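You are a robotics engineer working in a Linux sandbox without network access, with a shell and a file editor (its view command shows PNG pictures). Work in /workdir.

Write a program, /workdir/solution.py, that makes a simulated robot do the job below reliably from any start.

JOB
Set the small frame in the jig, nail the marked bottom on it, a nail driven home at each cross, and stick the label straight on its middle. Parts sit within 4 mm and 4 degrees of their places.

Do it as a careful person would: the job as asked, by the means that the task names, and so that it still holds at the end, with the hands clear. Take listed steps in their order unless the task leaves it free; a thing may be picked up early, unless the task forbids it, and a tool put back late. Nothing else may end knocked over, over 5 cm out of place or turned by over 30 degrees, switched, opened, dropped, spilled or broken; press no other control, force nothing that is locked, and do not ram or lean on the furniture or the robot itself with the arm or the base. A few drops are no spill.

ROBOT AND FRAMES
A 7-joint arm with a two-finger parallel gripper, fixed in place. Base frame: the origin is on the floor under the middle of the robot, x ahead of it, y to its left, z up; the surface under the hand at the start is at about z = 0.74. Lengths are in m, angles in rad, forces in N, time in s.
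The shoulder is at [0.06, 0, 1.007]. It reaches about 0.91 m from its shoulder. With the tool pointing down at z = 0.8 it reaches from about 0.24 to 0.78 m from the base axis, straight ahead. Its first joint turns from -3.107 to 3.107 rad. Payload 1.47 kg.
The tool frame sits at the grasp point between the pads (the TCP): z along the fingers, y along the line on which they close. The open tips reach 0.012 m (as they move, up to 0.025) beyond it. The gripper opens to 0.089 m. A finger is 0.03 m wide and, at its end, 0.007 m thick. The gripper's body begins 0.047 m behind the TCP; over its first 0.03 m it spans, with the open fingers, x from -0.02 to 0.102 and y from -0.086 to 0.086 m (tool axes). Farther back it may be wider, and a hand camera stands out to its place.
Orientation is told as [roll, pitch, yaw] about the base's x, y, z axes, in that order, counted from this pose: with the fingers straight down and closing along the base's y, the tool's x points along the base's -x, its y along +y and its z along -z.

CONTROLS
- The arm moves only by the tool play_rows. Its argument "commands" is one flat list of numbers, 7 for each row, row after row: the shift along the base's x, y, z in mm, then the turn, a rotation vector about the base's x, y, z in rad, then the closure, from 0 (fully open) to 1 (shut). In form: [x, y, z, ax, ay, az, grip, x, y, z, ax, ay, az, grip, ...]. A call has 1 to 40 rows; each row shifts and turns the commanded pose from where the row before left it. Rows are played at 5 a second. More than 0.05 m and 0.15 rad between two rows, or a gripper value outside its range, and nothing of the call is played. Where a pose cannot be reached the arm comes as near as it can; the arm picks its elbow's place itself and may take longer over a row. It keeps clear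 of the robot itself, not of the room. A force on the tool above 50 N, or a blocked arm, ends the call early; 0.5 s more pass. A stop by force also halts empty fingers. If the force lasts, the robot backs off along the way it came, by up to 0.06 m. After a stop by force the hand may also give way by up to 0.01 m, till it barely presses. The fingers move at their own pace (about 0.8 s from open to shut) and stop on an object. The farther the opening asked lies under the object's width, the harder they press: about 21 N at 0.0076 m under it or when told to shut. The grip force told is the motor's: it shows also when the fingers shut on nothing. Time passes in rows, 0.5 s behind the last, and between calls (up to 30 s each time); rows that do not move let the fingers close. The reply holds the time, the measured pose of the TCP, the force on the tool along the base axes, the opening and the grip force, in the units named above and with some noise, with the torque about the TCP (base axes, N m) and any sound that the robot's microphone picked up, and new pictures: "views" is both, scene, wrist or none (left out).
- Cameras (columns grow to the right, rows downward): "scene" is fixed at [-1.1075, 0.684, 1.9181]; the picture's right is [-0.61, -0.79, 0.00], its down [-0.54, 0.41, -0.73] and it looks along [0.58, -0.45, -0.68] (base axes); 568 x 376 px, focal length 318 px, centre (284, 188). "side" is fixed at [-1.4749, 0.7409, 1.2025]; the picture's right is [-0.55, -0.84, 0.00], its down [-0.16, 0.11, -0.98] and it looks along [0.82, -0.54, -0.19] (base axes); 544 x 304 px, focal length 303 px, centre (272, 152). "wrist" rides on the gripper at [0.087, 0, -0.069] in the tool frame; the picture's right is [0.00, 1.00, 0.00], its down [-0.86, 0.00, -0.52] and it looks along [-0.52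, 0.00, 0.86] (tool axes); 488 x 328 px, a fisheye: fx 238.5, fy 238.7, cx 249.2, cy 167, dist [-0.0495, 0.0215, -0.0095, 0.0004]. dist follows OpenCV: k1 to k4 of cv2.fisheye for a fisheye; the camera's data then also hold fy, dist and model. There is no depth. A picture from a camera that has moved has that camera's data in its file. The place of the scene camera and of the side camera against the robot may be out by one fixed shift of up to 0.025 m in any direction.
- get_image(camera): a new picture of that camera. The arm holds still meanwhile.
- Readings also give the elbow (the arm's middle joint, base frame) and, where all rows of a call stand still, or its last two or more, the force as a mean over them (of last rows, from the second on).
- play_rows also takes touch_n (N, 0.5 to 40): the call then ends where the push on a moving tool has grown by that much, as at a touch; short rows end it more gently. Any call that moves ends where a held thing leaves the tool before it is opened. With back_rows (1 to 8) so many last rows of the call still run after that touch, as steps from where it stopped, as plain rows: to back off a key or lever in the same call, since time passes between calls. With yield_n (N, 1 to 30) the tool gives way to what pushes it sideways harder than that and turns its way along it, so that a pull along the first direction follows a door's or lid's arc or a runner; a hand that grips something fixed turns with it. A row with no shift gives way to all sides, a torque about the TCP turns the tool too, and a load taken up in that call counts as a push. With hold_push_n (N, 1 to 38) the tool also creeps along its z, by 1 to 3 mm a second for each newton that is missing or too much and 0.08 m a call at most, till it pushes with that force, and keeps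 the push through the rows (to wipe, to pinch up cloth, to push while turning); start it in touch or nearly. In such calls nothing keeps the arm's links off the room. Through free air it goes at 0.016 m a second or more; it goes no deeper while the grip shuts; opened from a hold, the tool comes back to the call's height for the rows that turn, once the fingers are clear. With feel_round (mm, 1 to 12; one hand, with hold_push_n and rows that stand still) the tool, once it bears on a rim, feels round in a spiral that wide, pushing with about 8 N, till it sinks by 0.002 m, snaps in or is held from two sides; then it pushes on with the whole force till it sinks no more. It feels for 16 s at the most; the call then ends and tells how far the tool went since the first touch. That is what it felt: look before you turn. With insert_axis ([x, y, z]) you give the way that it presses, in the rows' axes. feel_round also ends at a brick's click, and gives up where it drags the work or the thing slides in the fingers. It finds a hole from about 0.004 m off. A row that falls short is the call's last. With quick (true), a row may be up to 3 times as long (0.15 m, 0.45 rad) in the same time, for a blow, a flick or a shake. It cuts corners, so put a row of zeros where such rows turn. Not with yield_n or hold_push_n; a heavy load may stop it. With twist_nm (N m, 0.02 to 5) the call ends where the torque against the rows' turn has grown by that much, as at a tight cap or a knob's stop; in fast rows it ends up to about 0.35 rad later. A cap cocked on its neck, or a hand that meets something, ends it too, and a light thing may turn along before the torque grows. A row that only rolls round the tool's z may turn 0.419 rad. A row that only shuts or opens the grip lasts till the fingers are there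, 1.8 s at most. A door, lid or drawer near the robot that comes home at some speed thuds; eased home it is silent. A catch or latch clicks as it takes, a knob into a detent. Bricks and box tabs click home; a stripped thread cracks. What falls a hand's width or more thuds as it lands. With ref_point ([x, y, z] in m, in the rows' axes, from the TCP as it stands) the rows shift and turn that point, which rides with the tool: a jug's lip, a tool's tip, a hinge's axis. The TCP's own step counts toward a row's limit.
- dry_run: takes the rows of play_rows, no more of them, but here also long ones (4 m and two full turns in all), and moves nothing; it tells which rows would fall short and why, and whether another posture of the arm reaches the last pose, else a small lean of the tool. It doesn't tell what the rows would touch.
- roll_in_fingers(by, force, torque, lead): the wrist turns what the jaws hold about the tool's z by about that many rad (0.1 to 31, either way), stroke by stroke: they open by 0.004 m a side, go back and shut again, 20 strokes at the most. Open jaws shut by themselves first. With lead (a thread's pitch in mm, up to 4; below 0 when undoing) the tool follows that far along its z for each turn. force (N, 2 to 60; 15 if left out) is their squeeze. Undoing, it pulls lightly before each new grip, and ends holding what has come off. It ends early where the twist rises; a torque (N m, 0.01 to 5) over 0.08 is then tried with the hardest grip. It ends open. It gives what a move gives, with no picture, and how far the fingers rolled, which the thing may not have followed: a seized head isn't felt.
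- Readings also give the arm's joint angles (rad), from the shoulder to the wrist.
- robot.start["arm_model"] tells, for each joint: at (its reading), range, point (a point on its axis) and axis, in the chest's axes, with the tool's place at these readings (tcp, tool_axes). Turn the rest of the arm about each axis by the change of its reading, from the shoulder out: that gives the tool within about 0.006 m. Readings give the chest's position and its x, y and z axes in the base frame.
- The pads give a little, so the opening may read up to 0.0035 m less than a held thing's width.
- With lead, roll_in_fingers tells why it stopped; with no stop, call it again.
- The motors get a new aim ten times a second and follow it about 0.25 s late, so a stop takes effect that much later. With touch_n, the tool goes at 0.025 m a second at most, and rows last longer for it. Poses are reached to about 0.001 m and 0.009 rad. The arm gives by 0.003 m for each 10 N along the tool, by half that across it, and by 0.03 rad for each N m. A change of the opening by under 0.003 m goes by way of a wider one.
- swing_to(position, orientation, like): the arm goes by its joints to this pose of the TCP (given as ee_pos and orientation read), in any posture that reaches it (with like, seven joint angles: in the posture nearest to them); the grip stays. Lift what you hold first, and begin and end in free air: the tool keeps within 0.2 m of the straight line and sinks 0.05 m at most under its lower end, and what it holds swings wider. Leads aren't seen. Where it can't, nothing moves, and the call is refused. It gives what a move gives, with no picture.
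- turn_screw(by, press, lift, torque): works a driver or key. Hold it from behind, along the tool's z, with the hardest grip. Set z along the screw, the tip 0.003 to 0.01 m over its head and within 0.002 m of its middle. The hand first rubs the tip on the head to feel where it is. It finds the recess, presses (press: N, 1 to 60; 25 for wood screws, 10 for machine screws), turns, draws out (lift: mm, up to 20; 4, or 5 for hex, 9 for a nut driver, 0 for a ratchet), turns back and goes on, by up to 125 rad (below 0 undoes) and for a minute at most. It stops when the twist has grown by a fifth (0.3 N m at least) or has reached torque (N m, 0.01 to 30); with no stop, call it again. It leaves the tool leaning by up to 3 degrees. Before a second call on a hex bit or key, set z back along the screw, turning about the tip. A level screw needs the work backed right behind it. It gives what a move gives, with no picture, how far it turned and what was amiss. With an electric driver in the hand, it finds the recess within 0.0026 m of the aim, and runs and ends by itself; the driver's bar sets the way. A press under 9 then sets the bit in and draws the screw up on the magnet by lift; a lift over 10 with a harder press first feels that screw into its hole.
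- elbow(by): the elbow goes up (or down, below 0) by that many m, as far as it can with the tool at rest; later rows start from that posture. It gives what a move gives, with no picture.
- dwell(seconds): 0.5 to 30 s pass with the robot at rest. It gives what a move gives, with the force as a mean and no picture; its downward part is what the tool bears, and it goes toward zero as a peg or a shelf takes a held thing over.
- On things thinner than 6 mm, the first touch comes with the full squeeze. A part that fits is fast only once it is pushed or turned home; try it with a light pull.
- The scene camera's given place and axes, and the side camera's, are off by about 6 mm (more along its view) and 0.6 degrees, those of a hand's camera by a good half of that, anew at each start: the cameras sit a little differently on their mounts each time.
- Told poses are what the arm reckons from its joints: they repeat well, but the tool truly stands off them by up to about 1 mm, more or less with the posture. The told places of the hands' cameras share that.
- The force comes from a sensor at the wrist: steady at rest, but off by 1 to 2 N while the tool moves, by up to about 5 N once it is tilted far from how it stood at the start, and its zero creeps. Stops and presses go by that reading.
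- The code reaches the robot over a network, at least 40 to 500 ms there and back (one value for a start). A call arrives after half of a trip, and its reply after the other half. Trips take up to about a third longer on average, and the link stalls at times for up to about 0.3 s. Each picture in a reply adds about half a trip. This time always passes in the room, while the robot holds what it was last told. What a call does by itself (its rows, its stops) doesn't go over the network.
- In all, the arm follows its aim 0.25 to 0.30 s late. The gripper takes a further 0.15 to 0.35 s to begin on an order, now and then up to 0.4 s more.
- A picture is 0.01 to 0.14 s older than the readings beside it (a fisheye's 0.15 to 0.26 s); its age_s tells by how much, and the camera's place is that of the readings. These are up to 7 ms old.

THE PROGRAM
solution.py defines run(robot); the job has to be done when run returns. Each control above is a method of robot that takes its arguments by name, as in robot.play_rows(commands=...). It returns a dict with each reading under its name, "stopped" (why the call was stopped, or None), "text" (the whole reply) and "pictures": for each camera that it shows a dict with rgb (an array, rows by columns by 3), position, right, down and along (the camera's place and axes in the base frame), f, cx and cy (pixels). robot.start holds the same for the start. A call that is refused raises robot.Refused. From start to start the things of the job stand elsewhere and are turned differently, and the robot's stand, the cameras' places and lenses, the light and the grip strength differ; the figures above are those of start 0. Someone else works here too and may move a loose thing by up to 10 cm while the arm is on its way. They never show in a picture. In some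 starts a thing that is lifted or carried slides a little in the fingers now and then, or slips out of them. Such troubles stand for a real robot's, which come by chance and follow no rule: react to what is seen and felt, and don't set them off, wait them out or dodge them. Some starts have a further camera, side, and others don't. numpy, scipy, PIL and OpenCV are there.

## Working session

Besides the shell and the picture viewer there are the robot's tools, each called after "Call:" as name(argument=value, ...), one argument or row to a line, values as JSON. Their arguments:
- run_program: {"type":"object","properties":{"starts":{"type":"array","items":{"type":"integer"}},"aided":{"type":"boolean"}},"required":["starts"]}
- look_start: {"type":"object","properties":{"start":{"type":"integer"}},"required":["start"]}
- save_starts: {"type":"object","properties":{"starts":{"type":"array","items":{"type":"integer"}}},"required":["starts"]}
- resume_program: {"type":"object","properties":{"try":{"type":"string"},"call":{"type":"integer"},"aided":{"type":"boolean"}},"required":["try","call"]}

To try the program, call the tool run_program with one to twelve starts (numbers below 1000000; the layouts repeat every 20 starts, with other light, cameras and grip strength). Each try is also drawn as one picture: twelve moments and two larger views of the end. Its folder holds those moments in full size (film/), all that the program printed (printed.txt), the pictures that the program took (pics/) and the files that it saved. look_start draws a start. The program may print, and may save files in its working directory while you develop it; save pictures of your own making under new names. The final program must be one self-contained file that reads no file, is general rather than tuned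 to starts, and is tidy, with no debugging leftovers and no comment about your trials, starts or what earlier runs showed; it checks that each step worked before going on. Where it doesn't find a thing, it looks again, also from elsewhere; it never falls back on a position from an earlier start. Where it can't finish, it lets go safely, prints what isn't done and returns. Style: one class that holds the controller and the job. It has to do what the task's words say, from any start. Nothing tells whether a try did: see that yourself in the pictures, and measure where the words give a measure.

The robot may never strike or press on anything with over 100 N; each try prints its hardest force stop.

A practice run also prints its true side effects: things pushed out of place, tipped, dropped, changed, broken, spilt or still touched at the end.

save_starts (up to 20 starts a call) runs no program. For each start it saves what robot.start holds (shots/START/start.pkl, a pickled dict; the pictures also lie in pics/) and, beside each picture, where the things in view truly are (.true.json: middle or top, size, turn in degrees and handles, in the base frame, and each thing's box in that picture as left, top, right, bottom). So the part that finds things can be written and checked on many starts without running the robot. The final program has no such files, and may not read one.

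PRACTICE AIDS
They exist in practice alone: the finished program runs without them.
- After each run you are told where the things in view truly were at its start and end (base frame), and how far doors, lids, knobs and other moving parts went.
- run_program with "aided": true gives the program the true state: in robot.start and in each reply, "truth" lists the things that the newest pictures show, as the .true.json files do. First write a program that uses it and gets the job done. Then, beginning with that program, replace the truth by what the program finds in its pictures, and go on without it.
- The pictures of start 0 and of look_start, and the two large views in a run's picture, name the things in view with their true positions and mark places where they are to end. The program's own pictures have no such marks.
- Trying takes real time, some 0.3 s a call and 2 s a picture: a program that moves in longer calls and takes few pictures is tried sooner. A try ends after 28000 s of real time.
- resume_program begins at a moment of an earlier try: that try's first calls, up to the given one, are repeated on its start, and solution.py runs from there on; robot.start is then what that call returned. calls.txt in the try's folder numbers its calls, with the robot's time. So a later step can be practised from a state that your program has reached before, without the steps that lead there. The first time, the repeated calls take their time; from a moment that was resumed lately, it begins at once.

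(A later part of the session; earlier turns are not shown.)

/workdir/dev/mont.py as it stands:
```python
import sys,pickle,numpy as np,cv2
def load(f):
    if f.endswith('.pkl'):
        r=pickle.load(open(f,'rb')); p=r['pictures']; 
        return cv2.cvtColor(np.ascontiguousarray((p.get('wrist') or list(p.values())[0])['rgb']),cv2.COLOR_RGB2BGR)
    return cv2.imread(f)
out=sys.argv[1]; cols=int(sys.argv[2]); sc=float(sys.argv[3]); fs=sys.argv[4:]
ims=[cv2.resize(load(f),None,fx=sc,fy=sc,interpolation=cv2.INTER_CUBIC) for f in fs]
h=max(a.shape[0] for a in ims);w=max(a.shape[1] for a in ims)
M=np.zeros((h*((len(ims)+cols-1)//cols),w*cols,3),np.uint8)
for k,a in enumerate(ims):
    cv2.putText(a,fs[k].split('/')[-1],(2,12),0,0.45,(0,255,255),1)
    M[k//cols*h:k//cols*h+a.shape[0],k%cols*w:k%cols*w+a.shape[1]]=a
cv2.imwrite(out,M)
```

```bash
cd /workdir; ls; ls src dev; cat build.sh; cat src/a_head.py src/b_geom.py
```

```text
__pycache__
build.sh
dev
pics
runs
shots
solution.py
src
start0
dev:
all.sh
base.py
cal0.npy
crop.py
edges.py
exp1.py
exp2.py
exp3.py
exp4.py
exp5.py
kin.py
lab.py
labtest.py
labtest2.py
logs.sh
mont.py
ortho.py
seat.py
sh2.sh
show.sh
t1.py
t2.py
t3.py
t4.py
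t5.py
t6.py
t7.py
t8.py
vis.py

src:
a_head.py
b_geom.py
c_motion.py
proxy.py
t_survey.py
# usage: build.sh [test file]
cd /workdir/src
if [ -z "$1" ]; then cat [a-h]_*.py z_run.py > ../solution.py; else cat [a-h]_*.py proxy.py $1 > ../solution.py; fi
python3 -m py_compile ../solution.py
"""Nails the bottom of a small tray onto its frame in a jig, and labels it.

Lengths are in m, angles in rad, forces in N. A pose is a pair (position, axes), with the axes
as the columns of a matrix. A part's x runs along its long side and its y away from the robot.
"""
from types import SimpleNamespace

import cv2
import numpy as np
from scipy.optimize import least_squares
from scipy.spatial.transform import Rotation

UP = np.array([0.0, 0.0, 1.0])
TOOL_DOWN = np.diag([-1.0, 1.0, -1.0])
FULL_OPENING = 0.0888
FINGERTIP = 0.0232                          # how far nearly shut fingers reach beyond the TCP
CAMERA_PLACE = np.array([0.087, 0.0, -0.069])
CAMERA_AXES = np.array([[0.0, 1.0, 0.0], [-0.856, 0.0, -0.517], [-0.517, 0.0, 0.856]]).T
WARM, BRIGHT, PALE = np.array([[1.0, 0.0, -1.0], [1 / 3, 1 / 3, 1 / 3], [1.0, 1 / 3, -1 / 3]])


def rim_marks(x, y, band):
    """Pairs of rectangles (x0, x1, y0, y1), just inside and just outside each side of a part."""
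    ends = [((s * (x - band), s * x, -y, y), (s * x, s * (x + band), -y, y)) for s in (1, -1)]
    sides = [((-x, x, s * (y - band), s * y), (-x, x, s * y, s * (y + band))) for s in (1, -1)]
    return ends + sides


# Each part: its boxes (x0, x1, y0, y1, z0, z1) about the middle of its top, the height of that
# top over the bench, and marks: the first rectangle of each pair has more of its colour.
JIG = SimpleNamespace(
    name="jig", height=0.012, colour=WARM, contrast=0.08, marks=rim_marks(0.14, 0.095, 0.02),
    boxes=[(-0.14, 0.14, -0.0964, 0.0937, -0.012, 0),
           (-0.085, 0.085, 0.062, 0.082, 0, 0.0497), (-0.085, 0.085, -0.082, -0.062, 0, 0.0148),
           (0.1065, 0.1265, -0.0292, 0.0499, 0, 0.0497),
           (-0.1265, -0.1065, -0.0292, 0.0499, 0, 0.0497)])
FRAME = SimpleNamespace(
    name="frame", height=0.046, colour=PALE, contrast=0.12,
    marks=rim_marks(0.1055, 0.061, 0.012)
    + [(wall, (-0.06, 0.06, -0.02, 0.02)) for wall, _ in rim_marks(0.1055, 0.061, 0.012)],
    boxes=[(-0.1055, 0.1055, 0.049, 0.061, -0.046, 0), (-0.1055, 0.1055, -0.061, -0.049, -0.046, 0),
           (0.0935, 0.1055, -0.049, 0.049, -0.046, 0), (-0.1055, -0.0935, -0.049, 0.049, -0.046, 0)])
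BOTTOM = SimpleNamespace(
    name="bottom", height=0.051, colour=PALE, contrast=0.15,
    marks=rim_marks(0.105, 0.0605, 0.012)
    + [((-0.06, 0.06, -0.02, 0.02), beside) for _, beside in rim_marks(0.105, 0.0605, 0.012)],
    boxes=[(-0.105, 0.105, -0.0605, 0.0605, -0.006, 0)])
BLOCK = SimpleNamespace(
    name="nail block", height=0.030, colour=PALE, contrast=0.15,
    marks=rim_marks(0.06, 0.035, 0.016), boxes=[(-0.06, 0.06, -0.035, 0.035, -0.030, 0)])
LABEL = SimpleNamespace(
    name="label", height=0.0758, colour=BRIGHT, contrast=0.3,
    marks=rim_marks(0.035, 0.03, 0.012)
    + [((-0.03, 0.03, -0.025, 0.025), (-0.05, 0.05, 0.04, 0.1))],
    boxes=[(-0.035, 0.035, -0.03, 0.03, 0, 0)])


def turn(axis, angle=1.0):
    return Rotation.from_rotvec(np.asarray(axis) * angle).as_matrix()


def turn_between(start, end):
    return Rotation.from_matrix(end @ start.T).as_rotvec()


def heading(direction):
    return np.arctan2(direction[1], direction[0])


def level(yaw):
    """The level unit vector with this heading."""
    return np.array([np.cos(yaw), np.sin(yaw), 0.0])


def pointing_down(yaw, pitch=0.0):
    """Tool axes with the camera toward yaw and the fingers pitched from straight down that way."""
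    return turn(UP, yaw + np.pi) @ turn([0, 1, 0], pitch) @ TOOL_DOWN


def pointing_along(yaw, dip, camera_side):
    """Tool axes with one finger over the other, pointing toward yaw and dipping by dip."""
    z = np.cos(dip) * level(yaw) - np.sin(dip) * UP
    x = camera_side * level(yaw + np.pi / 2)
    return np.array([x, np.cross(z, x), z]).T


def at(pose, x=0.0, y=0.0, z=0.0):
    """The point with these coordinates in a pose."""
    return pose[0] + pose[1] @ [x, y, z]


def within(pose, point):
    """The coordinates of a point in a pose."""
    return (point - pose[0]) @ pose[1]


def make_view(picture, opening, mount):
    """A wrist picture with its camera's model and a mask that leaves out the gripper."""
    left, _, right = np.linalg.svd(np.array([picture[k] for k in ("right", "down", "along")]).T)
    rgb = np.asarray(picture["rgb"], np.float32)
    view = SimpleNamespace(
        told=(np.array(picture["position"], float), left @ right), dist=np.array(picture["dist"]),
        focal=np.array([picture["f"], picture["fy"]]),
        centre=np.array([picture["cx"], picture["cy"]]) - 0.5,
        image=cv2.GaussianBlur(np.log(rgb + 12), (0, 0), 0.6), pose=(CAMERA_PLACE, CAMERA_AXES))
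    view.free = np.zeros(rgb.shape[:2], np.uint8)
    cv2.circle(view.free, tuple(int(c) for c in view.centre), int(0.97 * view.focal[0]), 1, -1)
    view.free[:2] = view.free[int(view.centre[1] + 0.52 * view.focal[1]):] = 0
    tip = 0.028 - 0.011 * (opening / FULL_OPENING) ** 2
    outline = [(-0.003, tip), (0.011, tip), (0.03, -0.015), (0.055, -0.05), (-0.008, -0.05)]
    for side in (1, -1):
        corners = [(x, side * (opening / 2 + y), z) for x in (-0.017, 0.017) for y, z in outline]
        cv2.fillConvexPoly(view.free, cv2.convexHull(project(view, corners).astype(np.int32)), 0)
    remount(view, mount)
    return view


def remount(view, mount):
    """Corrects the camera's told pose by a shift and a turn in its own axes."""
    view.pose = (at(view.told, *mount[:3]), view.told[1] @ turn(mount[3:]))


def project(view, points):
    local = within(view.pose, np.asarray(points))
    across = np.hypot(local[..., 0], local[..., 1]) + 1e-12
    angle = np.minimum(np.arctan2(across, local[..., 2]), 1.4)
    radius = angle * np.polyval([*view.dist[::-1], 1], angle ** 2)
    return local[..., :2] * (radius / across)[..., None] * view.focal + view.centre


def pick(image, pixels, method=cv2.INTER_CUBIC):
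    pixels = pixels.astype(np.float32)
    return cv2.remap(image, pixels[..., 0], pixels[..., 1], method)


def top_view(views, pose, reach, pitch):
    """The log colours on the plane of a pose, out to reach, and where any view shows them."""
    steps = np.arange(-round(reach / pitch), round(reach / pitch) + 1) * pitch
    points = pose[0] + steps[None, :, None] * pose[1][:, 0] + steps[:, None, None] * pose[1][:, 1]
    total = weights = 0
    for view in views:
        pixels = project(view, points)
        weight = pick(view.free, pixels, cv2.INTER_NEAREST) / np.linalg.norm(
            points - view.pose[0], axis=-1) ** 8
        total = total + pick(view.image, pixels) * weight[..., None]
        weights = weights + weight
    return (total / (weights[..., None] + 1e-12)).astype(np.float32), weights > 0, points


def search(views, part, centre, reach, facing):
    """The level pose within reach of centre, at its height, where a part's marks show best."""
    pitch = 0.004 if reach > 0.2 else 0.002
    margin = round(0.17 / pitch)
    colours, seen, points = top_view(views, (centre, np.eye(3)), reach + 0.17, pitch)
    layers = np.dstack([colours @ part.colour, seen]).astype(np.float32)
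    size = len(seen)
    inner = np.arange(margin, size - margin)
    best = (part.contrast, None)
    for yaw in facing + np.arange(-0.5, 0.5, 1 / 60) * np.pi:
        warp = cv2.getRotationMatrix2D((size // 2, size // 2), np.degrees(yaw), 1)
        sums = cv2.integral(cv2.warpAffine(layers, warp, (size, size)))

        def mean(rectangle):
            (x0, x1), (y0, y1) = np.sort(np.round(np.reshape(rectangle, (2, 2)) / pitch + 0.499))
            corner = [sums[inner[0] + int(y):, inner[0] + int(x):][:len(inner), :len(inner)]
                      for y in (y0, y1) for x in (x0, x1)]
            value, count = np.moveaxis(corner[0] - corner[1] - corner[2] + corner[3], -1, 0)
            return np.where(count > 0.5 * (x1 - x0) * (y1 - y0), value / (count + 1e-6), np.nan)

        contrasts = np.array([mean(more) - mean(less) for more, less in part.marks])
        score = np.nan_to_num(np.minimum(contrasts, 2 * contrasts.min(0)).mean(0))
        row, column = np.unravel_index(np.argmax(score), score.shape)
        if score[row, column] > best[0]:
            offset = (np.array([inner[column], inner[row], size // 2]) - size // 2) * pitch
            best = (score[row, column], (centre + turn(UP, yaw) @ offset, turn(UP, yaw)))
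    return best[1]


def edge_points(boxes):
    """Points along all edges of the boxes, and the direction of the edge at each."""
    points, directions = [], []
    for box in np.reshape(boxes, (-1, 3, 2)):
        for axis in range(3):
            count = int((box[axis, 1] - box[axis, 0]) / 0.003)
            spans = [np.unique(span) for span in box]
            spans[axis] = np.linspace(*box[axis], count + 2)[1:-1]
            points.append(np.stack(np.meshgrid(*spans), -1).reshape(-1, 3))
            directions.append(np.tile(np.eye(3)[axis], (len(points[-1]), 1)))
    return np.vstack(points), np.vstack(directions)


def in_sight(points, eye, boxes):
    rays = eye - points + 1e-9
    clear = np.ones(len(points), bool)
    for box in np.reshape(boxes, (-1, 3, 2)):
        if np.ptp(box, axis=1).min() > 0:
            low, high = (box[:, 0] + 2e-4 - points) / rays, (box[:, 1] - 2e-4 - points) / rays
            clear &= np.maximum(np.minimum(low, high).max(1), 0) >= np.maximum(low, high).min(1)
    return clear


def find_edges(view, points, directions, reach):
    """For each model point: the pixel of the nearest strong edge, its normal and its strength."""
    pixels = project(view, points)
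    along = project(view, points + 0.001 * directions) - pixels
    length = np.linalg.norm(along, axis=1)
    along /= length[:, None] + 1e-9
    normal = along[:, ::-1] * [1, -1]
    steps = np.arange(-reach - 0.5, reach + 0.51, 0.25)
    lines = pixels[:, None] + normal[:, None] * steps[None, :, None]
    profile = sum(pick(view.image, lines + k * along[:, None]) for k in (-1, 0, 1)) / 3
    slope, steps = np.linalg.norm(profile[:, 4:] - profile[:, :-4], axis=2), steps[2:-2]
    peak = np.argmax(slope * np.exp(-0.5 * (steps / reach) ** 2), axis=1)
    inside = np.clip(peak, 1, len(steps) - 2)
    before, top, after = (slope[np.arange(len(peak)), inside + k] for k in (-1, 0, 1))
    fraction = np.clip(0.5 * (before - after) / np.minimum(before + after - 2 * top, -1e-6), -1, 1)
    usable = pick(view.free, lines, cv2.INTER_NEAREST).all(1) & (length > 0.25)
    edge = pixels + normal * (steps[inside] + 0.25 * fraction)[:, None]
    return edge, normal, np.where(peak == inside, top, 0), usable


def fit(views, part, pose, freedoms="xyw", reaches=(8, 5, 3, 2, 1.5), mount=None):
    """Fits a part's edges to the pictures. Freedoms: shifts x, y, z and turns u, v, w about them.

    Returns the pose, the share of the edges in sight that agree with it, and the camera's mount,
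    which is fitted as well if one is given.
    """
    points, directions = edge_points(part.boxes)
    chosen = ["xyzuvw".index(freedom) for freedom in freedoms]

    def place(values):
        change = np.zeros(6)
        change[chosen] = values[:len(chosen)]
        if mount is not None:
            for view in views:
                remount(view, mount + values[len(chosen):])
        return at(pose, *change[:3]), pose[1] @ turn(change[3:])

    def misses(values):
        position, axes = place(values)
        return np.concatenate([
            ((project(view, position + model @ axes.T) - edge) * normal).sum(1)
            for view, model, edge, normal, _ in found])

    values = np.zeros(len(chosen) + (0 if mount is None else 6))
    for reach in reaches:
        position, axes = place(values)
        found, expected = [], 0
        for view in views:
            shown = in_sight(points, within((position, axes), view.pose[0]), part.boxes)
            edge, normal, strength, usable = find_edges(
                view, position + points[shown] @ axes.T, directions[shown] @ axes.T, reach)
            kept = usable & (strength > 0.05)
            found.append((view, points[shown][kept], edge[kept], normal[kept], strength[kept]))
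            expected += usable.sum()
        weights = np.minimum(np.concatenate([entry[-1] for entry in found]) / 0.25, 1)
        if len(weights) < 20:
            return pose, 0.0, mount
        values = least_squares(lambda v: np.r_[misses(v) * weights, 10 * v], values, loss="cauchy",
                               f_scale=0.2 * reach, x_scale=0.001, max_nfev=15).x
    share = (np.abs(misses(values)) < 0.8).sum() / expected
    return place(values), share, None if mount is None else mount + values[len(chosen):]
```

```bash
cd /workdir; cat src/c_motion.py src/proxy.py src/t_survey.py; cat dev/logs.sh
```

```text
class Trouble(Exception):
    """A step of the job could not be done."""


class TrayJob:
    """The arm's controller and the steps of the job."""

    def __init__(self, robot):
        self.robot = robot
        self.reply = robot.start
        self.model = {key: np.array(value) for key, value in robot.start["arm_model"].items()}
        self.chest = np.array(robot.start["chest position"])
        self.shoulder = self.chest + self.model["point"][0]
        self.aim = self.tool()
        self.closure = 0.0
        self.mount = np.zeros(6)
        self.bench = 0.74
        self.jig = None
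        self.overview = []

    # Readings and moves

    def tool(self):
        axes = Rotation.from_euler("xyz", self.reply["orientation"]).as_matrix() @ TOOL_DOWN
        return np.array(self.reply["ee_pos"]), axes

    def force(self):
        return np.array(self.reply.get("mean force", self.reply["force"]))

    def opening(self):
        return self.reply["gripper_width"]

    def outward(self, point):
        """The heading from the shoulder to a point."""
        return heading(point - self.shoulder)

    def rows(self, poses, step):
        """The rows that lead from the commanded pose through these poses."""
        rows, (position, axes) = [], self.aim
        for pose in poses:
            shift, rotation = pose[0] - position, turn_between(axes, pose[1])
            count = int(max(np.linalg.norm(shift) / step, np.linalg.norm(rotation) / 0.14)) + 1
            rows += [[*(1000 * shift / count), *(rotation / count), self.closure]] * count
            position, axes = pose
        return rows

    def follow(self, poses, step=0.045, rest=0, **options):
        """Moves through poses, then rests for some rows. Tells whether nothing stopped it."""
        rows = self.rows(poses, step) + [[0, 0, 0, 0, 0, 0, self.closure]] * rest
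        for first in range(0, len(rows), 40):
            commands = [float(value) for row in rows[first:first + 40] for value in row]
            self.reply = self.robot.play_rows(commands=commands, **options)
            if self.reply["stopped"]:
                self.aim = self.tool()
                return False
        self.aim = poses[-1] if poses else self.aim
        return True

    def move(self, position, axes=None, **options):
        return self.follow([(position, self.aim[1] if axes is None else axes)], **options)

    def shift(self, by, **options):
        return self.move(self.aim[0] + by, **options)

    def rest(self, rows=3):
        self.follow([], rest=rows)

    def settle(self, position, axes=None, step=0.02):
        """Moves to a pose in free air and takes out what the arm is left off by."""
        axes = self.aim[1] if axes is None else axes
        self.move(position, axes, step=step, rest=1)
        for _ in range(2):
            if (np.linalg.norm(self.tool()[0] - position) > 0.0004
                    or np.linalg.norm(turn_between(self.tool()[1], axes)) > 0.004):
                self.aim = self.tool()
                self.move(position, axes, rest=1)
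        if np.linalg.norm(self.tool()[0] - position) > 0.004:
            raise Trouble("the arm does not reach where it has to go")

    def travel(self, position, axes=None, height=0.15):
        """Goes up to a height over the bench, across, and down to a pose."""
        axes = self.aim[1] if axes is None else axes
        here = self.aim[0]
        top = max(self.bench + height, min(here[2], position[2]))
        start, end = (np.r_[point[:2], max(point[2], top)] for point in (here, position))
        return self.follow([(start, self.aim[1]), (end, axes), (position, axes)], rest=2)

    def fingers(self, opening):
        """Sets the opening, and waits until the fingers are there or press on something."""
        self.closure = 1 - opening / FULL_OPENING
        self.rest(1)
        for _ in range(5):
            before = self.opening()
            self.rest(2)
            steady = abs(self.opening() - before) < 0.0006
            if steady and (abs(self.opening() - opening) < 0.002 or self.reply["finger_force"] > 12):
                return

    # Postures

    def joints_for(self, pose, joints):
        """Joint angles near the given ones that reach a pose, or None."""
        model = self.model
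        for _ in range(40):
            origin, axes, pivots, hinges = self.chest, np.eye(3), [], []
            for point, axis, angle in zip(model["point"], model["axis"], joints - model["at"]):
                pivots.append(origin + axes @ point)
                hinges.append(axes @ axis)
                axes = axes @ turn(axis, angle)
                origin = pivots[-1] - axes @ point
            tcp = origin + axes @ model["tcp"]
            error = np.r_[pose[0] - tcp, 0.3 * turn_between(axes @ model["tool_axes"].T, pose[1])]
            if np.linalg.norm(error) < 0.001:
                return joints
            jacobian = np.vstack([np.cross(hinges, tcp - pivots).T, 0.3 * np.transpose(hinges)])
            change = jacobian.T @ np.linalg.solve(jacobian @ jacobian.T + 1e-4 * np.eye(6), error)
            joints = np.clip(joints + change / max(1, np.abs(change).max() / 0.3), *model["range"].T)
        return None

    def swing(self, pose, joints):
        angles = Rotation.from_matrix(pose[1] @ TOOL_DOWN).as_euler("xyz")
        self.reply = self.robot.swing_to(position=pose[0].tolist(), orientation=angles.tolist(),
                                         like=joints.tolist())
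        self.aim = self.tool()

    def stand_upright(self, yaw):
        """Swings, high over the bench, to the posture for working from above toward yaw."""
        self.move(np.r_[self.aim[0][:2], max(self.aim[0][2], self.bench + 0.2)])
        position = np.r_[(self.shoulder + 0.45 * level(yaw))[:2], self.bench + 0.3]
        pose = (position, pointing_down(yaw))
        self.swing(pose, self.joints_for(pose, np.array([yaw, 0, 0, 1.9, 0, 1.2, 0])))

    # Looking

    def look(self):
        picture = self.robot.get_image(camera="wrist")["pictures"]["wrist"]
        return make_view(picture, self.opening(), self.mount)

    def look_at(self, point, distance, yaw, pitch):
        axes = pointing_down(yaw, pitch)
        self.travel(point - axes @ (distance * CAMERA_AXES[:, 2] + CAMERA_PLACE), axes)
        return self.look()

    def look_down_on(self, point, distance=0.4):
        return self.look_at(np.r_[point[:2], self.bench + 0.02], distance, self.outward(point), 0.55)

    def find_jig(self):
        """Finds the jig, and from views of it the bench's height and how the camera is mounted."""
        ahead = self.outward(self.aim[0])
        self.stand_upright(ahead)
        views = []
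        for yaw in ahead + np.array([0, 0.5, -0.5, 1.0, -1.0]):
            centre = np.r_[(self.shoulder + 0.55 * level(yaw))[:2], self.bench + JIG.height]
            views.append(self.look_down_on(centre))
            pose = search(views, JIG, centre, 0.45, yaw - np.pi / 2)
            if pose is None:
                continue
            if pose[1][:, 1] @ level(self.outward(pose[0])) < 0:
                pose = (pose[0], pose[1] @ turn(UP, np.pi))
            away = heading(pose[1][:, 1])
            close = [self.look_at(at(pose, z=0.02), 0.27, away + side, pitch)
                     for side, pitch in ((0, 0.6), (-1.0, 0.3), (-1.9, -0.1), (0, 0.1),
                                         (1.9, -0.1), (1.0, 0.3))]
            pose = search(close[:1], JIG, pose[0], 0.06, away - np.pi / 2) or pose
            pose, _, _ = fit(close, JIG, pose, reaches=(12, 8, 5))
            pose, share, mount = fit(close, JIG, pose, "xyzw", (6, 4, 3, 2, 1.5), self.mount)
            if share > 0.5:
                self.jig, self.mount, self.bench = pose, mount, pose[0][2] - JIG.height
                return
        raise Trouble("the jig was not found")

    def survey(self):
        """Takes pictures of the bench on both sides of the jig."""
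        self.fingers(FULL_OPENING)
        self.overview = [self.look_down_on(at(self.jig, x, y))
                         for x, y in ((0.3, 0.03), (0, -0.03), (-0.28, -0.06))]


# ---- development only
import sys, pickle
np.set_printoptions(precision=4, suppress=True, linewidth=170)
LOG = []
def log(*a):
    LOG.append(' '.join(str(x) for x in a)); open('log.txt', 'w').write('\n'.join(LOG) + '\n')
LOW = {'follow','move','shift','rest','settle','travel','fingers','run','look','swing','look_at','look_down_on','<listcomp>','call','main','<module>','load','do'}
class Proxy:
    def __init__(s, robot):
        s.r = robot; s.start = robot.start; s.Refused = robot.Refused; s.job = None; s.n = 0; s.last = ''
        if 'arm_model' not in s.start:
            s.start = dict(robot.dwell(seconds=0.5)); s.start['arm_model'] = pickle.load(open('/workdir/shots/0/start.pkl', 'rb'))['arm_model']
    def rel(s, p):
        j = s.job.jig if s.job is not None and s.job.jig is not None else (np.zeros(3), np.eye(3))
        d = (np.array(p) - j[0] * [1, 1, 0]) @ j[1] * 1e3
        return f"({d[0]:.1f},{d[1]:.1f},{d[2]:.1f})", j
    def __getattr__(s, name):
        def call(**k):
            r = getattr(s.r, name)(**k); s.n += 1
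            f = sys._getframe(1); who = []
            while f is not None and len(who) < 2:
                if f.f_code.co_name not in LOW and f.f_globals is globals(): who.append(f.f_code.co_name)
                f = f.f_back
            line = f"{s.n} {'<'.join(who)} "
            if 'ee_pos' in r:
                t, j = s.rel(r['ee_pos']); F = np.array(r.get('mean force', r['force'])) @ j[1]
                line += f"t{r['time_s']:.0f} T{t} F({F[0]:.1f},{F[1]:.1f},{F[2]:.1f}) w{r['gripper_width']*1e3:.1f} g{r['finger_force']:.0f}"
                if name == 'swing_to' or r['stopped']: line += f" q{np.round(r['joint angles'],2)} {(r['stopped'] or '')[:130]}"
                if r.get('heard'): line += f" HEARD {r['heard']}"
                for t in r.get('truth', []):
                    if 'nail' in t['name'] and np.linalg.norm(np.array(t['centre']) - r['ee_pos']) < 0.06 and t['centre'][2] > 0.78: line += f" n{s.rel(t['centre'])[0]}t{t['tilt']}z{t['foot_top_z'][0]}"
            else:
                line += name + ' ' + (r.get('text', '')[:300].replace('\n', '|') if name == 'dry_run' else '')
                for t in r.get('truth', []):
                    if any(n in t['name'] for n in SHOW) and not ('nail' in t['name'] and abs(t['centre'][2] - 0.774) < 0.002):
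                        j = s.rel(t['centre']); line += f" | {t['name'].split()[-1]}{j[0]} y{t['yaw']-np.degrees(heading(j[1][1][:,0])):.0f} t{t['tilt']}"
            log(line)
            return r
        return call
SHOW = ['frame', 'bottom', 'nail', 'paper']
def pose_text(px, pose):
    t, j = px.rel(pose[0]); return f"{t} y{np.degrees(heading(pose[1][:,0])-heading(j[1][:,0])):.1f} t{np.degrees(np.arccos(min(1,pose[1][2,2]))):.1f}"
def spy(px):
    g = globals(); fit0, search0 = g['fit'], g['search']
    def fit1(views, part, *a, **k):
        r = fit0(views, part, *a, **k); log(f"   fit {part.name} {pose_text(px, r[0])} share {r[1]:.2f}", '' if r[2] is None else r[2] * 1e3); return r
    def search1(views, part, *a, **k):
        r = search0(views, part, *a, **k); log(f"   search {part.name}", r and pose_text(px, r)); return r
    g['fit'], g['search'] = fit1, search1
def start(robot):
    px = Proxy(robot); px.job = TrayJob(px); spy(px); return px.job, px
def run(robot):
    job, px = start(robot)
    job.find_jig(); job.survey()
    for part in (FRAME, BOTTOM, BLOCK, LABEL):
        p = search(job.overview, part, np.r_[job.jig[0][:2], job.bench + part.height], 0.5, heading(job.jig[1][:, 0]))
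        if p: fit(job.overview, part, p)
    r = robot.dry_run(commands=[0,0,-50,0,0,0,0, 0,0,0,0,0,0.5,0]); log(r)
    r = robot.dry_run(commands=[0,0,-50,0,0,0,0, 900,0,0,0,0,0.5,0]); log(r)
for D in $(ls -d /workdir/runs/* | tail -$1); do echo "=== $(basename $D)"; cat $D/log.txt; done
```

View /tmp/a.png

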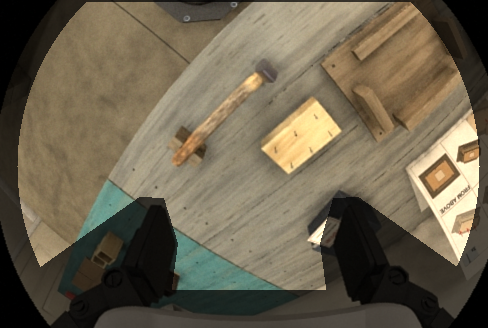

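Call:
run_program(
  starts=[1,2,3],
  aided=true,
)

```text
start 1: the program ran to its end; ended at 43 s after 26 calls; force stops 0; side effects: none; picture: runs/052_start1/film.png
truly, at the start (base frame, m): small frame middle [0.13, 0.555, 0.763], turned 138.0 degrees; marked bottom middle [0.26, 0.713, 0.788], turned -45.0 degrees; paper label middle [0.773, 0.341, 0.816], turned -23.0 degrees; peen hammer middle [0.542, 0.134, 0.788], turned -45.0 degrees
truly, at the end (base frame, m): small frame middle [0.13, 0.555, 0.763], turned 138.0 degrees; marked bottom middle [0.26, 0.713, 0.788], turned -45.0 degrees; paper label middle [0.773, 0.341, 0.816], turned -23.0 degrees; leaflet middle [0.522, 0.746, 0.873], turned -53.0 degrees

start 2: the program ran to its end; ended at 41 s after 26 calls; force stops 0; side effects: none; picture: runs/052_start2/film.png
truly, at the start (base frame, m): small frame middle [0.076, 0.488, 0.763], turned 152.0 degrees; marked bottom middle [0.19, 0.642, 0.788], turned -45.0 degrees; paper label middle [0.666, 0.262, 0.816], turned -32.0 degrees; leaflet middle [0.528, 0.607, 0.873], turned -52.0 degrees; peen hammer middle [0.471, 0.063, 0.788], turned -45.0 degrees
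truly, at the end (base frame, m): small frame middle [0.076, 0.488, 0.763], turned 152.0 degrees; marked bottom middle [0.19, 0.642, 0.788], turned -45.0 degrees; paper label middle [0.666, 0.262, 0.816], turned -32.0 degrees

start 3: the program ran to its end; ended at 102 s after 54 calls; force stops 0; side effects: none; picture: runs/052_start3/film.png
truly, at the start (base frame, m): small frame middle [0.139, 0.549, 0.763], turned 133.0 degrees; marked bottom middle [0.26, 0.642, 0.788], turned -45.0 degrees; paper label middle [0.736, 0.224, 0.816], turned -37.0 degrees
truly, at the end (base frame, m): small frame middle [0.139, 0.549, 0.763], turned 133.0 degrees; marked bottom middle [0.26, 0.642, 0.788], turned -45.0 degrees; paper label middle [0.736, 0.224, 0.816], turned -37.0 degrees
```

```bash
cd /workdir; bash dev/logs.sh 3 | grep -v "^[0-9]* [a-z_<]* t[0-9]" | cut -c1-420
```

```text
=== 052_start1
4 find_jig get_image  | frame(130.0,555.0,763.0) y138 t0 | bottom(260.0,713.0,788.0) y-45 t0 | label(773.0,341.0,816.0) y-23 t0
   search jig (432.6,459.9,752.0) y-46.2 t0.0
6 find_jig get_image  | frame(130.0,555.0,763.0) y138 t0 | bottom(260.0,713.0,788.0) y-45 t0 | label(773.0,341.0,816.0) y-23 t0
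8 find_jig get_image  | frame(130.0,555.0,763.0) y138 t0 | bottom(260.0,713.0,788.0) y-45 t0 | label(773.0,341.0,816.0) y-23 t0
10 find_jig get_image  | frame(130.0,555.0,763.0) y138 t0 | bottom(260.0,713.0,788.0) y-45 t0 | label(773.0,341.0,816.0) y-23 t0
12 find_jig get_image  | frame(130.0,555.0,763.0) y138 t0 | bottom(260.0,713.0,788.0) y-45 t0 | label(773.0,341.0,816.0) y-23 t0
14 find_jig get_image  | frame(130.0,555.0,763.0) y138 t0 | bottom(260.0,713.0,788.0) y-45 t0 | label(773.0,341.0,816.0) y-23 t0
16 find_jig get_image  | frame(130.0,555.0,763.0) y138 t0 | bottom(260.0,713.0,788.0) y-45 t0 | label(773.0,341.0,816.0) y-23 t0
   search jig (436.9,458.6,752.0) y-43.2 t0.0
   fit jig (431.9,457.4,752.0) y-44.8 t0.0 share 0.29 
   fit jig (430.0,458.0,751.6) y-44.8 t0.0 share 0.84 [ 0.3918  2.1401  4.3989  0.4341 -3.644  -1.5482]
20 survey get_image  | frame(-281.3,-142.4,763.0) y183 t0 | bottom(-300.2,61.3,788.0) y-0 t0 | label(325.9,158.5,816.0) y22 t0
22 survey get_image  | frame(-281.3,-142.4,763.0) y183 t0 | bottom(-300.2,61.3,788.0) y-0 t0 | label(325.9,158.5,816.0) y22 t0
24 survey get_image  | frame(-281.3,-142.4,763.0) y183 t0 | bottom(-300.2,61.3,788.0) y-0 t0 | label(325.9,158.5,816.0) y22 t0
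   search frame (-280.9,-142.9,785.6) y3.0 t0.0
   fit frame (-281.0,-142.2,785.6) y2.6 t0.0 share 0.90 
   search bottom (-300.0,60.0,790.6) y-0.0 t0.0
   fit bottom (-299.8,61.3,790.6) y-0.1 t0.0 share 0.89 
   search nail block (248.0,-24.0,769.6) y-0.0 t0.0
   fit nail block (245.0,-25.2,769.6) y-0.1 t0.0 share 0.99 
   search label (324.6,158.9,815.4) y21.0 t0.0
   fit label (325.5,159.5,815.4) y21.9 t0.0 share 0.90 
{'stopped': None, 'text': 'every row is in reach', 'every row is in reach': '', 'truth': [{'name': 'small frame', 'centre': [0.13, 0.555, 0.763], 'size': [0.211, 0.122, 0.046], 'yaw': 138.0, 'tilt': 0, 'foot_top_z': [0.74, 0.786]}, {'name': 'marked bottom', 'centre': [0.26, 0.713, 0.788], 'size': [0.21, 0.121, 0.006], 'yaw': -45.0, 'tilt': 0, 'foot_top_z': [0.785, 0.791]}, {'name': 'paper label', 'centre': [0.773, 0.
{'stopped': None, 'text': 'would fall short: row 2 (row 2: the arm is stretched; short by 0.488 m and 0.262 rad; no clear posture reaches the last pose from here)', 'would fall short': 'row 2 (row 2: the arm is stretched; short by 0.488 m and 0.262 rad; no clear posture reaches the last pose from here)', 'truth': [{'name': 'small frame', 'centre': [0.13, 0.555, 0.763], 'size': [0.211, 0.122, 0.046], 'yaw': 138.0, 'ti
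=== 052_start2
4 find_jig get_image  | frame(76.0,488.0,763.0) y152 t0 | bottom(190.0,642.0,788.0) y-45 t0 | label(666.0,262.0,816.0) y-32 t0
   search jig (375.9,397.7,752.0) y-35.5 t0.0
6 find_jig get_image  | frame(76.0,488.0,763.0) y152 t0 | bottom(190.0,642.0,788.0) y-45 t0 | label(666.0,262.0,816.0) y-32 t0
8 find_jig get_image  | frame(76.0,488.0,763.0) y152 t0 | bottom(190.0,642.0,788.0) y-45 t0 | label(666.0,262.0,816.0) y-32 t0
10 find_jig get_image  | frame(76.0,488.0,763.0) y152 t0 | bottom(190.0,642.0,788.0) y-45 t0 | label(666.0,262.0,816.0) y-32 t0
12 find_jig get_image  | frame(76.0,488.0,763.0) y152 t0 | bottom(190.0,642.0,788.0) y-45 t0 | label(666.0,262.0,816.0) y-32 t0
14 find_jig get_image  | frame(76.0,488.0,763.0) y152 t0 | bottom(190.0,642.0,788.0) y-45 t0 | label(666.0,262.0,816.0) y-32 t0
16 find_jig get_image  | frame(76.0,488.0,763.0) y152 t0 | bottom(190.0,642.0,788.0) y-45 t0 | label(666.0,262.0,816.0) y-32 t0
   search jig (361.9,389.1,752.0) y-44.5 t0.0
   fit jig (359.4,388.1,752.0) y-44.7 t0.0 share 0.31 
   fit jig (359.0,387.6,751.7) y-43.7 t0.0 share 0.78 [ -0.4267   0.8001  -4.4788  -3.6129   5.2911 -17.0163]
20 survey get_image  | frame(-274.1,-122.8,763.0) y196 t0 | bottom(-298.0,67.3,788.0) y-1 t0 | label(308.7,121.1,816.0) y12 t0
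22 survey get_image  | frame(-274.1,-122.8,763.0) y196 t0 | bottom(-298.0,67.3,788.0) y-1 t0 | label(308.7,121.1,816.0) y12 t0
24 survey get_image  | frame(-274.1,-122.8,763.0) y196 t0 | bottom(-298.0,67.3,788.0) y-1 t0 | label(308.7,121.1,816.0) y12 t0
   search frame (-271.6,-121.9,785.7) y18.0 t0.0
   fit frame (-272.4,-121.6,785.7) y17.1 t0.0 share 0.75 
   search bottom (-300.0,68.0,790.7) y-0.0 t0.0
   fit bottom (-301.0,67.9,790.7) y-0.1 t0.0 share 0.60 
   search nail block (248.0,-32.0,769.7) y-0.0 t0.0
   fit nail block (245.5,-32.3,769.7) y-0.0 t0.0 share 0.68 
   search label (306.5,123.5,815.5) y15.0 t0.0
   fit label (307.9,123.4,815.5) y13.4 t0.0 share 0.50 
{'stopped': None, 'text': 'every row is in reach', 'every row is in reach': '', 'truth': [{'name': 'small frame', 'centre': [0.076, 0.488, 0.763], 'size': [0.211, 0.122, 0.046], 'yaw': 152.0, 'tilt': 0, 'foot_top_z': [0.74, 0.786]}, {'name': 'marked bottom', 'centre': [0.19, 0.642, 0.788], 'size': [0.21, 0.121, 0.006], 'yaw': -45.0, 'tilt': 0, 'foot_top_z': [0.785, 0.791]}, {'name': 'paper label', 'centre': [0.666, 0
{'stopped': None, 'text': 'would fall short: row 2 (row 2: the arm is stretched; short by 0.389 m and 0.209 rad; no clear posture reaches the last pose from here)', 'would fall short': 'row 2 (row 2: the arm is stretched; short by 0.389 m and 0.209 rad; no clear posture reaches the last pose from here)', 'truth': [{'name': 'small frame', 'centre': [0.076, 0.488, 0.763], 'size': [0.211, 0.122, 0.046], 'yaw': 152.0, 't
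=== 052_start3
4 find_jig get_image  | frame(139.0,549.0,763.0) y133 t0 | bottom(260.0,642.0,788.0) y-45 t0 | label(736.0,224.0,816.0) y-37 t0
   search jig (249.2,636.9,752.0) y-39.2 t0.0
6 find_jig get_image  | frame(139.0,549.0,763.0) y133 t0 | bottom(260.0,642.0,788.0) y-45 t0 | label(736.0,224.0,816.0) y-37 t0
8 find_jig get_image  | frame(139.0,549.0,763.0) y133 t0 | bottom(260.0,642.0,788.0) y-45 t0 | label(736.0,224.0,816.0) y-37 t0
10 find_jig get_image  | frame(139.0,549.0,763.0) y133 t0 | bottom(260.0,642.0,788.0) y-45 t0 | label(736.0,224.0,816.0) y-37 t0
12 find_jig get_image  | frame(139.0,549.0,763.0) y133 t0 | bottom(260.0,642.0,788.0) y-45 t0 | label(736.0,224.0,816.0) y-37 t0
14 find_jig get_image  | frame(139.0,549.0,763.0) y133 t0 | bottom(260.0,642.0,788.0) y-45 t0 | label(736.0,224.0,816.0) y-37 t0
16 find_jig get_image  | frame(139.0,549.0,763.0) y133 t0 | bottom(260.0,642.0,788.0) y-45 t0 | label(736.0,224.0,816.0) y-37 t0
   search jig (244.3,622.5,752.0) y-42.2 t0.0
   fit jig (245.3,621.7,752.0) y-43.7 t0.0 share 0.11 
   fit jig (245.7,618.3,754.0) y-45.2 t0.0 share 0.26 [ 13.165    3.9917   1.4601   3.5572 -42.1875 -32.5804]
18 find_jig get_image  | frame(139.0,549.0,763.0) y133 t0 | bottom(260.0,642.0,788.0) y-45 t0 | label(736.0,224.0,816.0) y-37 t0
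   search jig (246.4,637.3,752.0) y-37.5 t0.0
20 find_jig get_image  | frame(139.0,549.0,763.0) y133 t0 | bottom(260.0,642.0,788.0) y-45 t0 | label(736.0,224.0,816.0) y-37 t0
22 find_jig get_image  | frame(139.0,549.0,763.0) y133 t0 | bottom(260.0,642.0,788.0) y-45 t0 | label(736.0,224.0,816.0) y-37 t0
24 find_jig get_image  | frame(139.0,549.0,763.0) y133 t0 | bottom(260.0,642.0,788.0) y-45 t0 | label(736.0,224.0,816.0) y-37 t0
26 find_jig get_image  | frame(139.0,549.0,763.0) y133 t0 | bottom(260.0,642.0,788.0) y-45 t0 | label(736.0,224.0,816.0) y-37 t0
28 find_jig get_image  | frame(139.0,549.0,763.0) y133 t0 | bottom(260.0,642.0,788.0) y-45 t0 | label(736.0,224.0,816.0) y-37 t0
30 find_jig get_image  | frame(139.0,549.0,763.0) y133 t0 | bottom(260.0,642.0,788.0) y-45 t0 | label(736.0,224.0,816.0) y-37 t0
   search jig (248.3,623.3,752.0) y-37.5 t0.0
   fit jig (248.4,622.1,752.0) y-40.4 t0.0 share 0.11 
   fit jig (249.3,620.6,750.7) y-40.8 t0.0 share 0.22 [  6.8385   3.8783   1.5932  10.5901 -21.2609 -13.252 ]
32 find_jig get_image  | frame(139.0,549.0,763.0) y133 t0 | bottom(260.0,642.0,788.0) y-45 t0 | label(736.0,224.0,816.0) y-37 t0
   search jig (437.6,384.9,752.0) y-43.8 t0.0
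34 find_jig get_image  | frame(139.0,549.0,763.0) y133 t0 | bottom(260.0,642.0,788.0) y-45 t0 | label(736.0,224.0,816.0) y-37 t0
36 find_jig get_image  | frame(139.0,549.0,763.0) y133 t0 | bottom(260.0,642.0,788.0) y-45 t0 | label(736.0,224.0,816.0) y-37 t0
38 find_jig get_image  | frame(139.0,549.0,763.0) y133 t0 | bottom(260.0,642.0,788.0) y-45 t0 | label(736.0,224.0,816.0) y-37 t0
40 find_jig get_image  | frame(139.0,549.0,763.0) y133 t0 | bottom(260.0,642.0,788.0) y-45 t0 | label(736.0,224.0,816.0) y-37 t0
42 find_jig get_image  | frame(139.0,549.0,763.0) y133 t0 | bottom(260.0,642.0,788.0) y-45 t0 | label(736.0,224.0,816.0) y-37 t0
44 find_jig get_image  | frame(139.0,549.0,763.0) y133 t0 | bottom(260.0,642.0,788.0) y-45 t0 | label(736.0,224.0,816.0) y-37 t0
   search jig (436.2,383.5,752.0) y-43.8 t0.0
   fit jig (430.1,386.3,752.0) y-45.0 t0.0 share 0.27 
   fit jig (429.7,387.4,751.8) y-45.2 t0.0 share 0.81 [ 0.0937 -0.4168  5.2361 -2.0853 -1.158   1.5242]
48 survey get_image  | frame(-319.6,-92.2,763.0) y178 t0 | bottom(-300.2,59.2,788.0) y0 t0 | label(331.9,101.9,816.0) y8 t0
50 survey get_image  | frame(-319.6,-92.2,763.0) y178 t0 | bottom(-300.2,59.2,788.0) y0 t0 | label(331.9,101.9,816.0) y8 t0
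52 survey get_image  | frame(-319.6,-92.2,763.0) y178 t0 | bottom(-300.2,59.2,788.0) y0 t0 | label(331.9,101.9,816.0) y8 t0
   search frame (-321.2,-91.3,785.8) y-3.0 t0.0
   fit frame (-319.6,-92.1,785.8) y-2.4 t0.0 share 0.91 
   search bottom (-300.0,60.0,790.8) y-0.0 t0.0
   fit bottom (-299.5,59.6,790.8) y0.0 t0.0 share 0.92 
   search nail block (248.0,-24.0,769.8) y-0.0 t0.0
   fit nail block (245.6,-24.1,769.8) y0.2 t0.0 share 0.89 
   search label (331.0,103.2,815.6) y6.0 t0.0
   fit label (331.6,101.8,815.6) y7.6 t0.0 share 0.60 
{'stopped': None, 'text': 'every row is in reach', 'every row is in reach': '', 'truth': [{'name': 'small frame', 'centre': [0.139, 0.549, 0.763], 'size': [0.211, 0.122, 0.046], 'yaw': 133.0, 'tilt': 0, 'foot_top_z': [0.74, 0.786]}, {'name': 'marked bottom', 'centre': [0.26, 0.642, 0.788], 'size': [0.21, 0.121, 0.006], 'yaw': -45.0, 'tilt': 0, 'foot_top_z': [0.785, 0.791]}, {'name': 'paper label', 'centre': [0.736, 0
{'stopped': None, 'text': 'would fall short: row 2 (row 2: the arm is stretched; short by 0.439 m and 0.244 rad; no clear posture reaches the last pose from here)', 'would fall short': 'row 2 (row 2: the arm is stretched; short by 0.439 m and 0.244 rad; no clear posture reaches the last pose from here)', 'truth': [{'name': 'small frame', 'centre': [0.139, 0.549, 0.763], 'size': [0.211, 0.122, 0.046], 'yaw': 133.0, 't
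```

```bash
cd /workdir; ls runs/052_start2 runs/052_start2/pics | head -40; cat runs/052_start2/pics/$(ls runs/052_start2/pics | grep json | sed -n 5p); python3 dev/mont.py /tmp/a.png 4 0.8 $(ls runs/052_start2/pics/*wrist.png | sed -n 1,12p)
```

```text
runs/052_start2:
calls.txt
film
film.png
log.txt
pics
printed.txt
solution.py

runs/052_start2/pics:
000_scene.json
000_scene.png
000_side.json
000_side.png
000_wrist.json
000_wrist.png
005_wrist.json
005_wrist.png
007_wrist.json
007_wrist.png
010_wrist.json
010_wrist.png
012_wrist.json
012_wrist.png
015_wrist.json
015_wrist.png
017_wrist.json
017_wrist.png
020_wrist.json
020_wrist.png
025_wrist.json
025_wrist.png
027_wrist.json
027_wrist.png
030_wrist.json
030_wrist.png
{"position": [0.367, 0.3842, 1.041], "right": [0.8111, -0.5849, -0.0087], "down": [-0.5843, -0.8097, -0.0549], "along": [0.025, 0.0495, -0.9985], "f": 238.5, "cx": 249.2, "cy": 167.0, "fy": 238.7, "dist": [-0.0495, 0.0215, -0.0095, 0.0004], "model": "fisheye", "age_s": 0.156}
```

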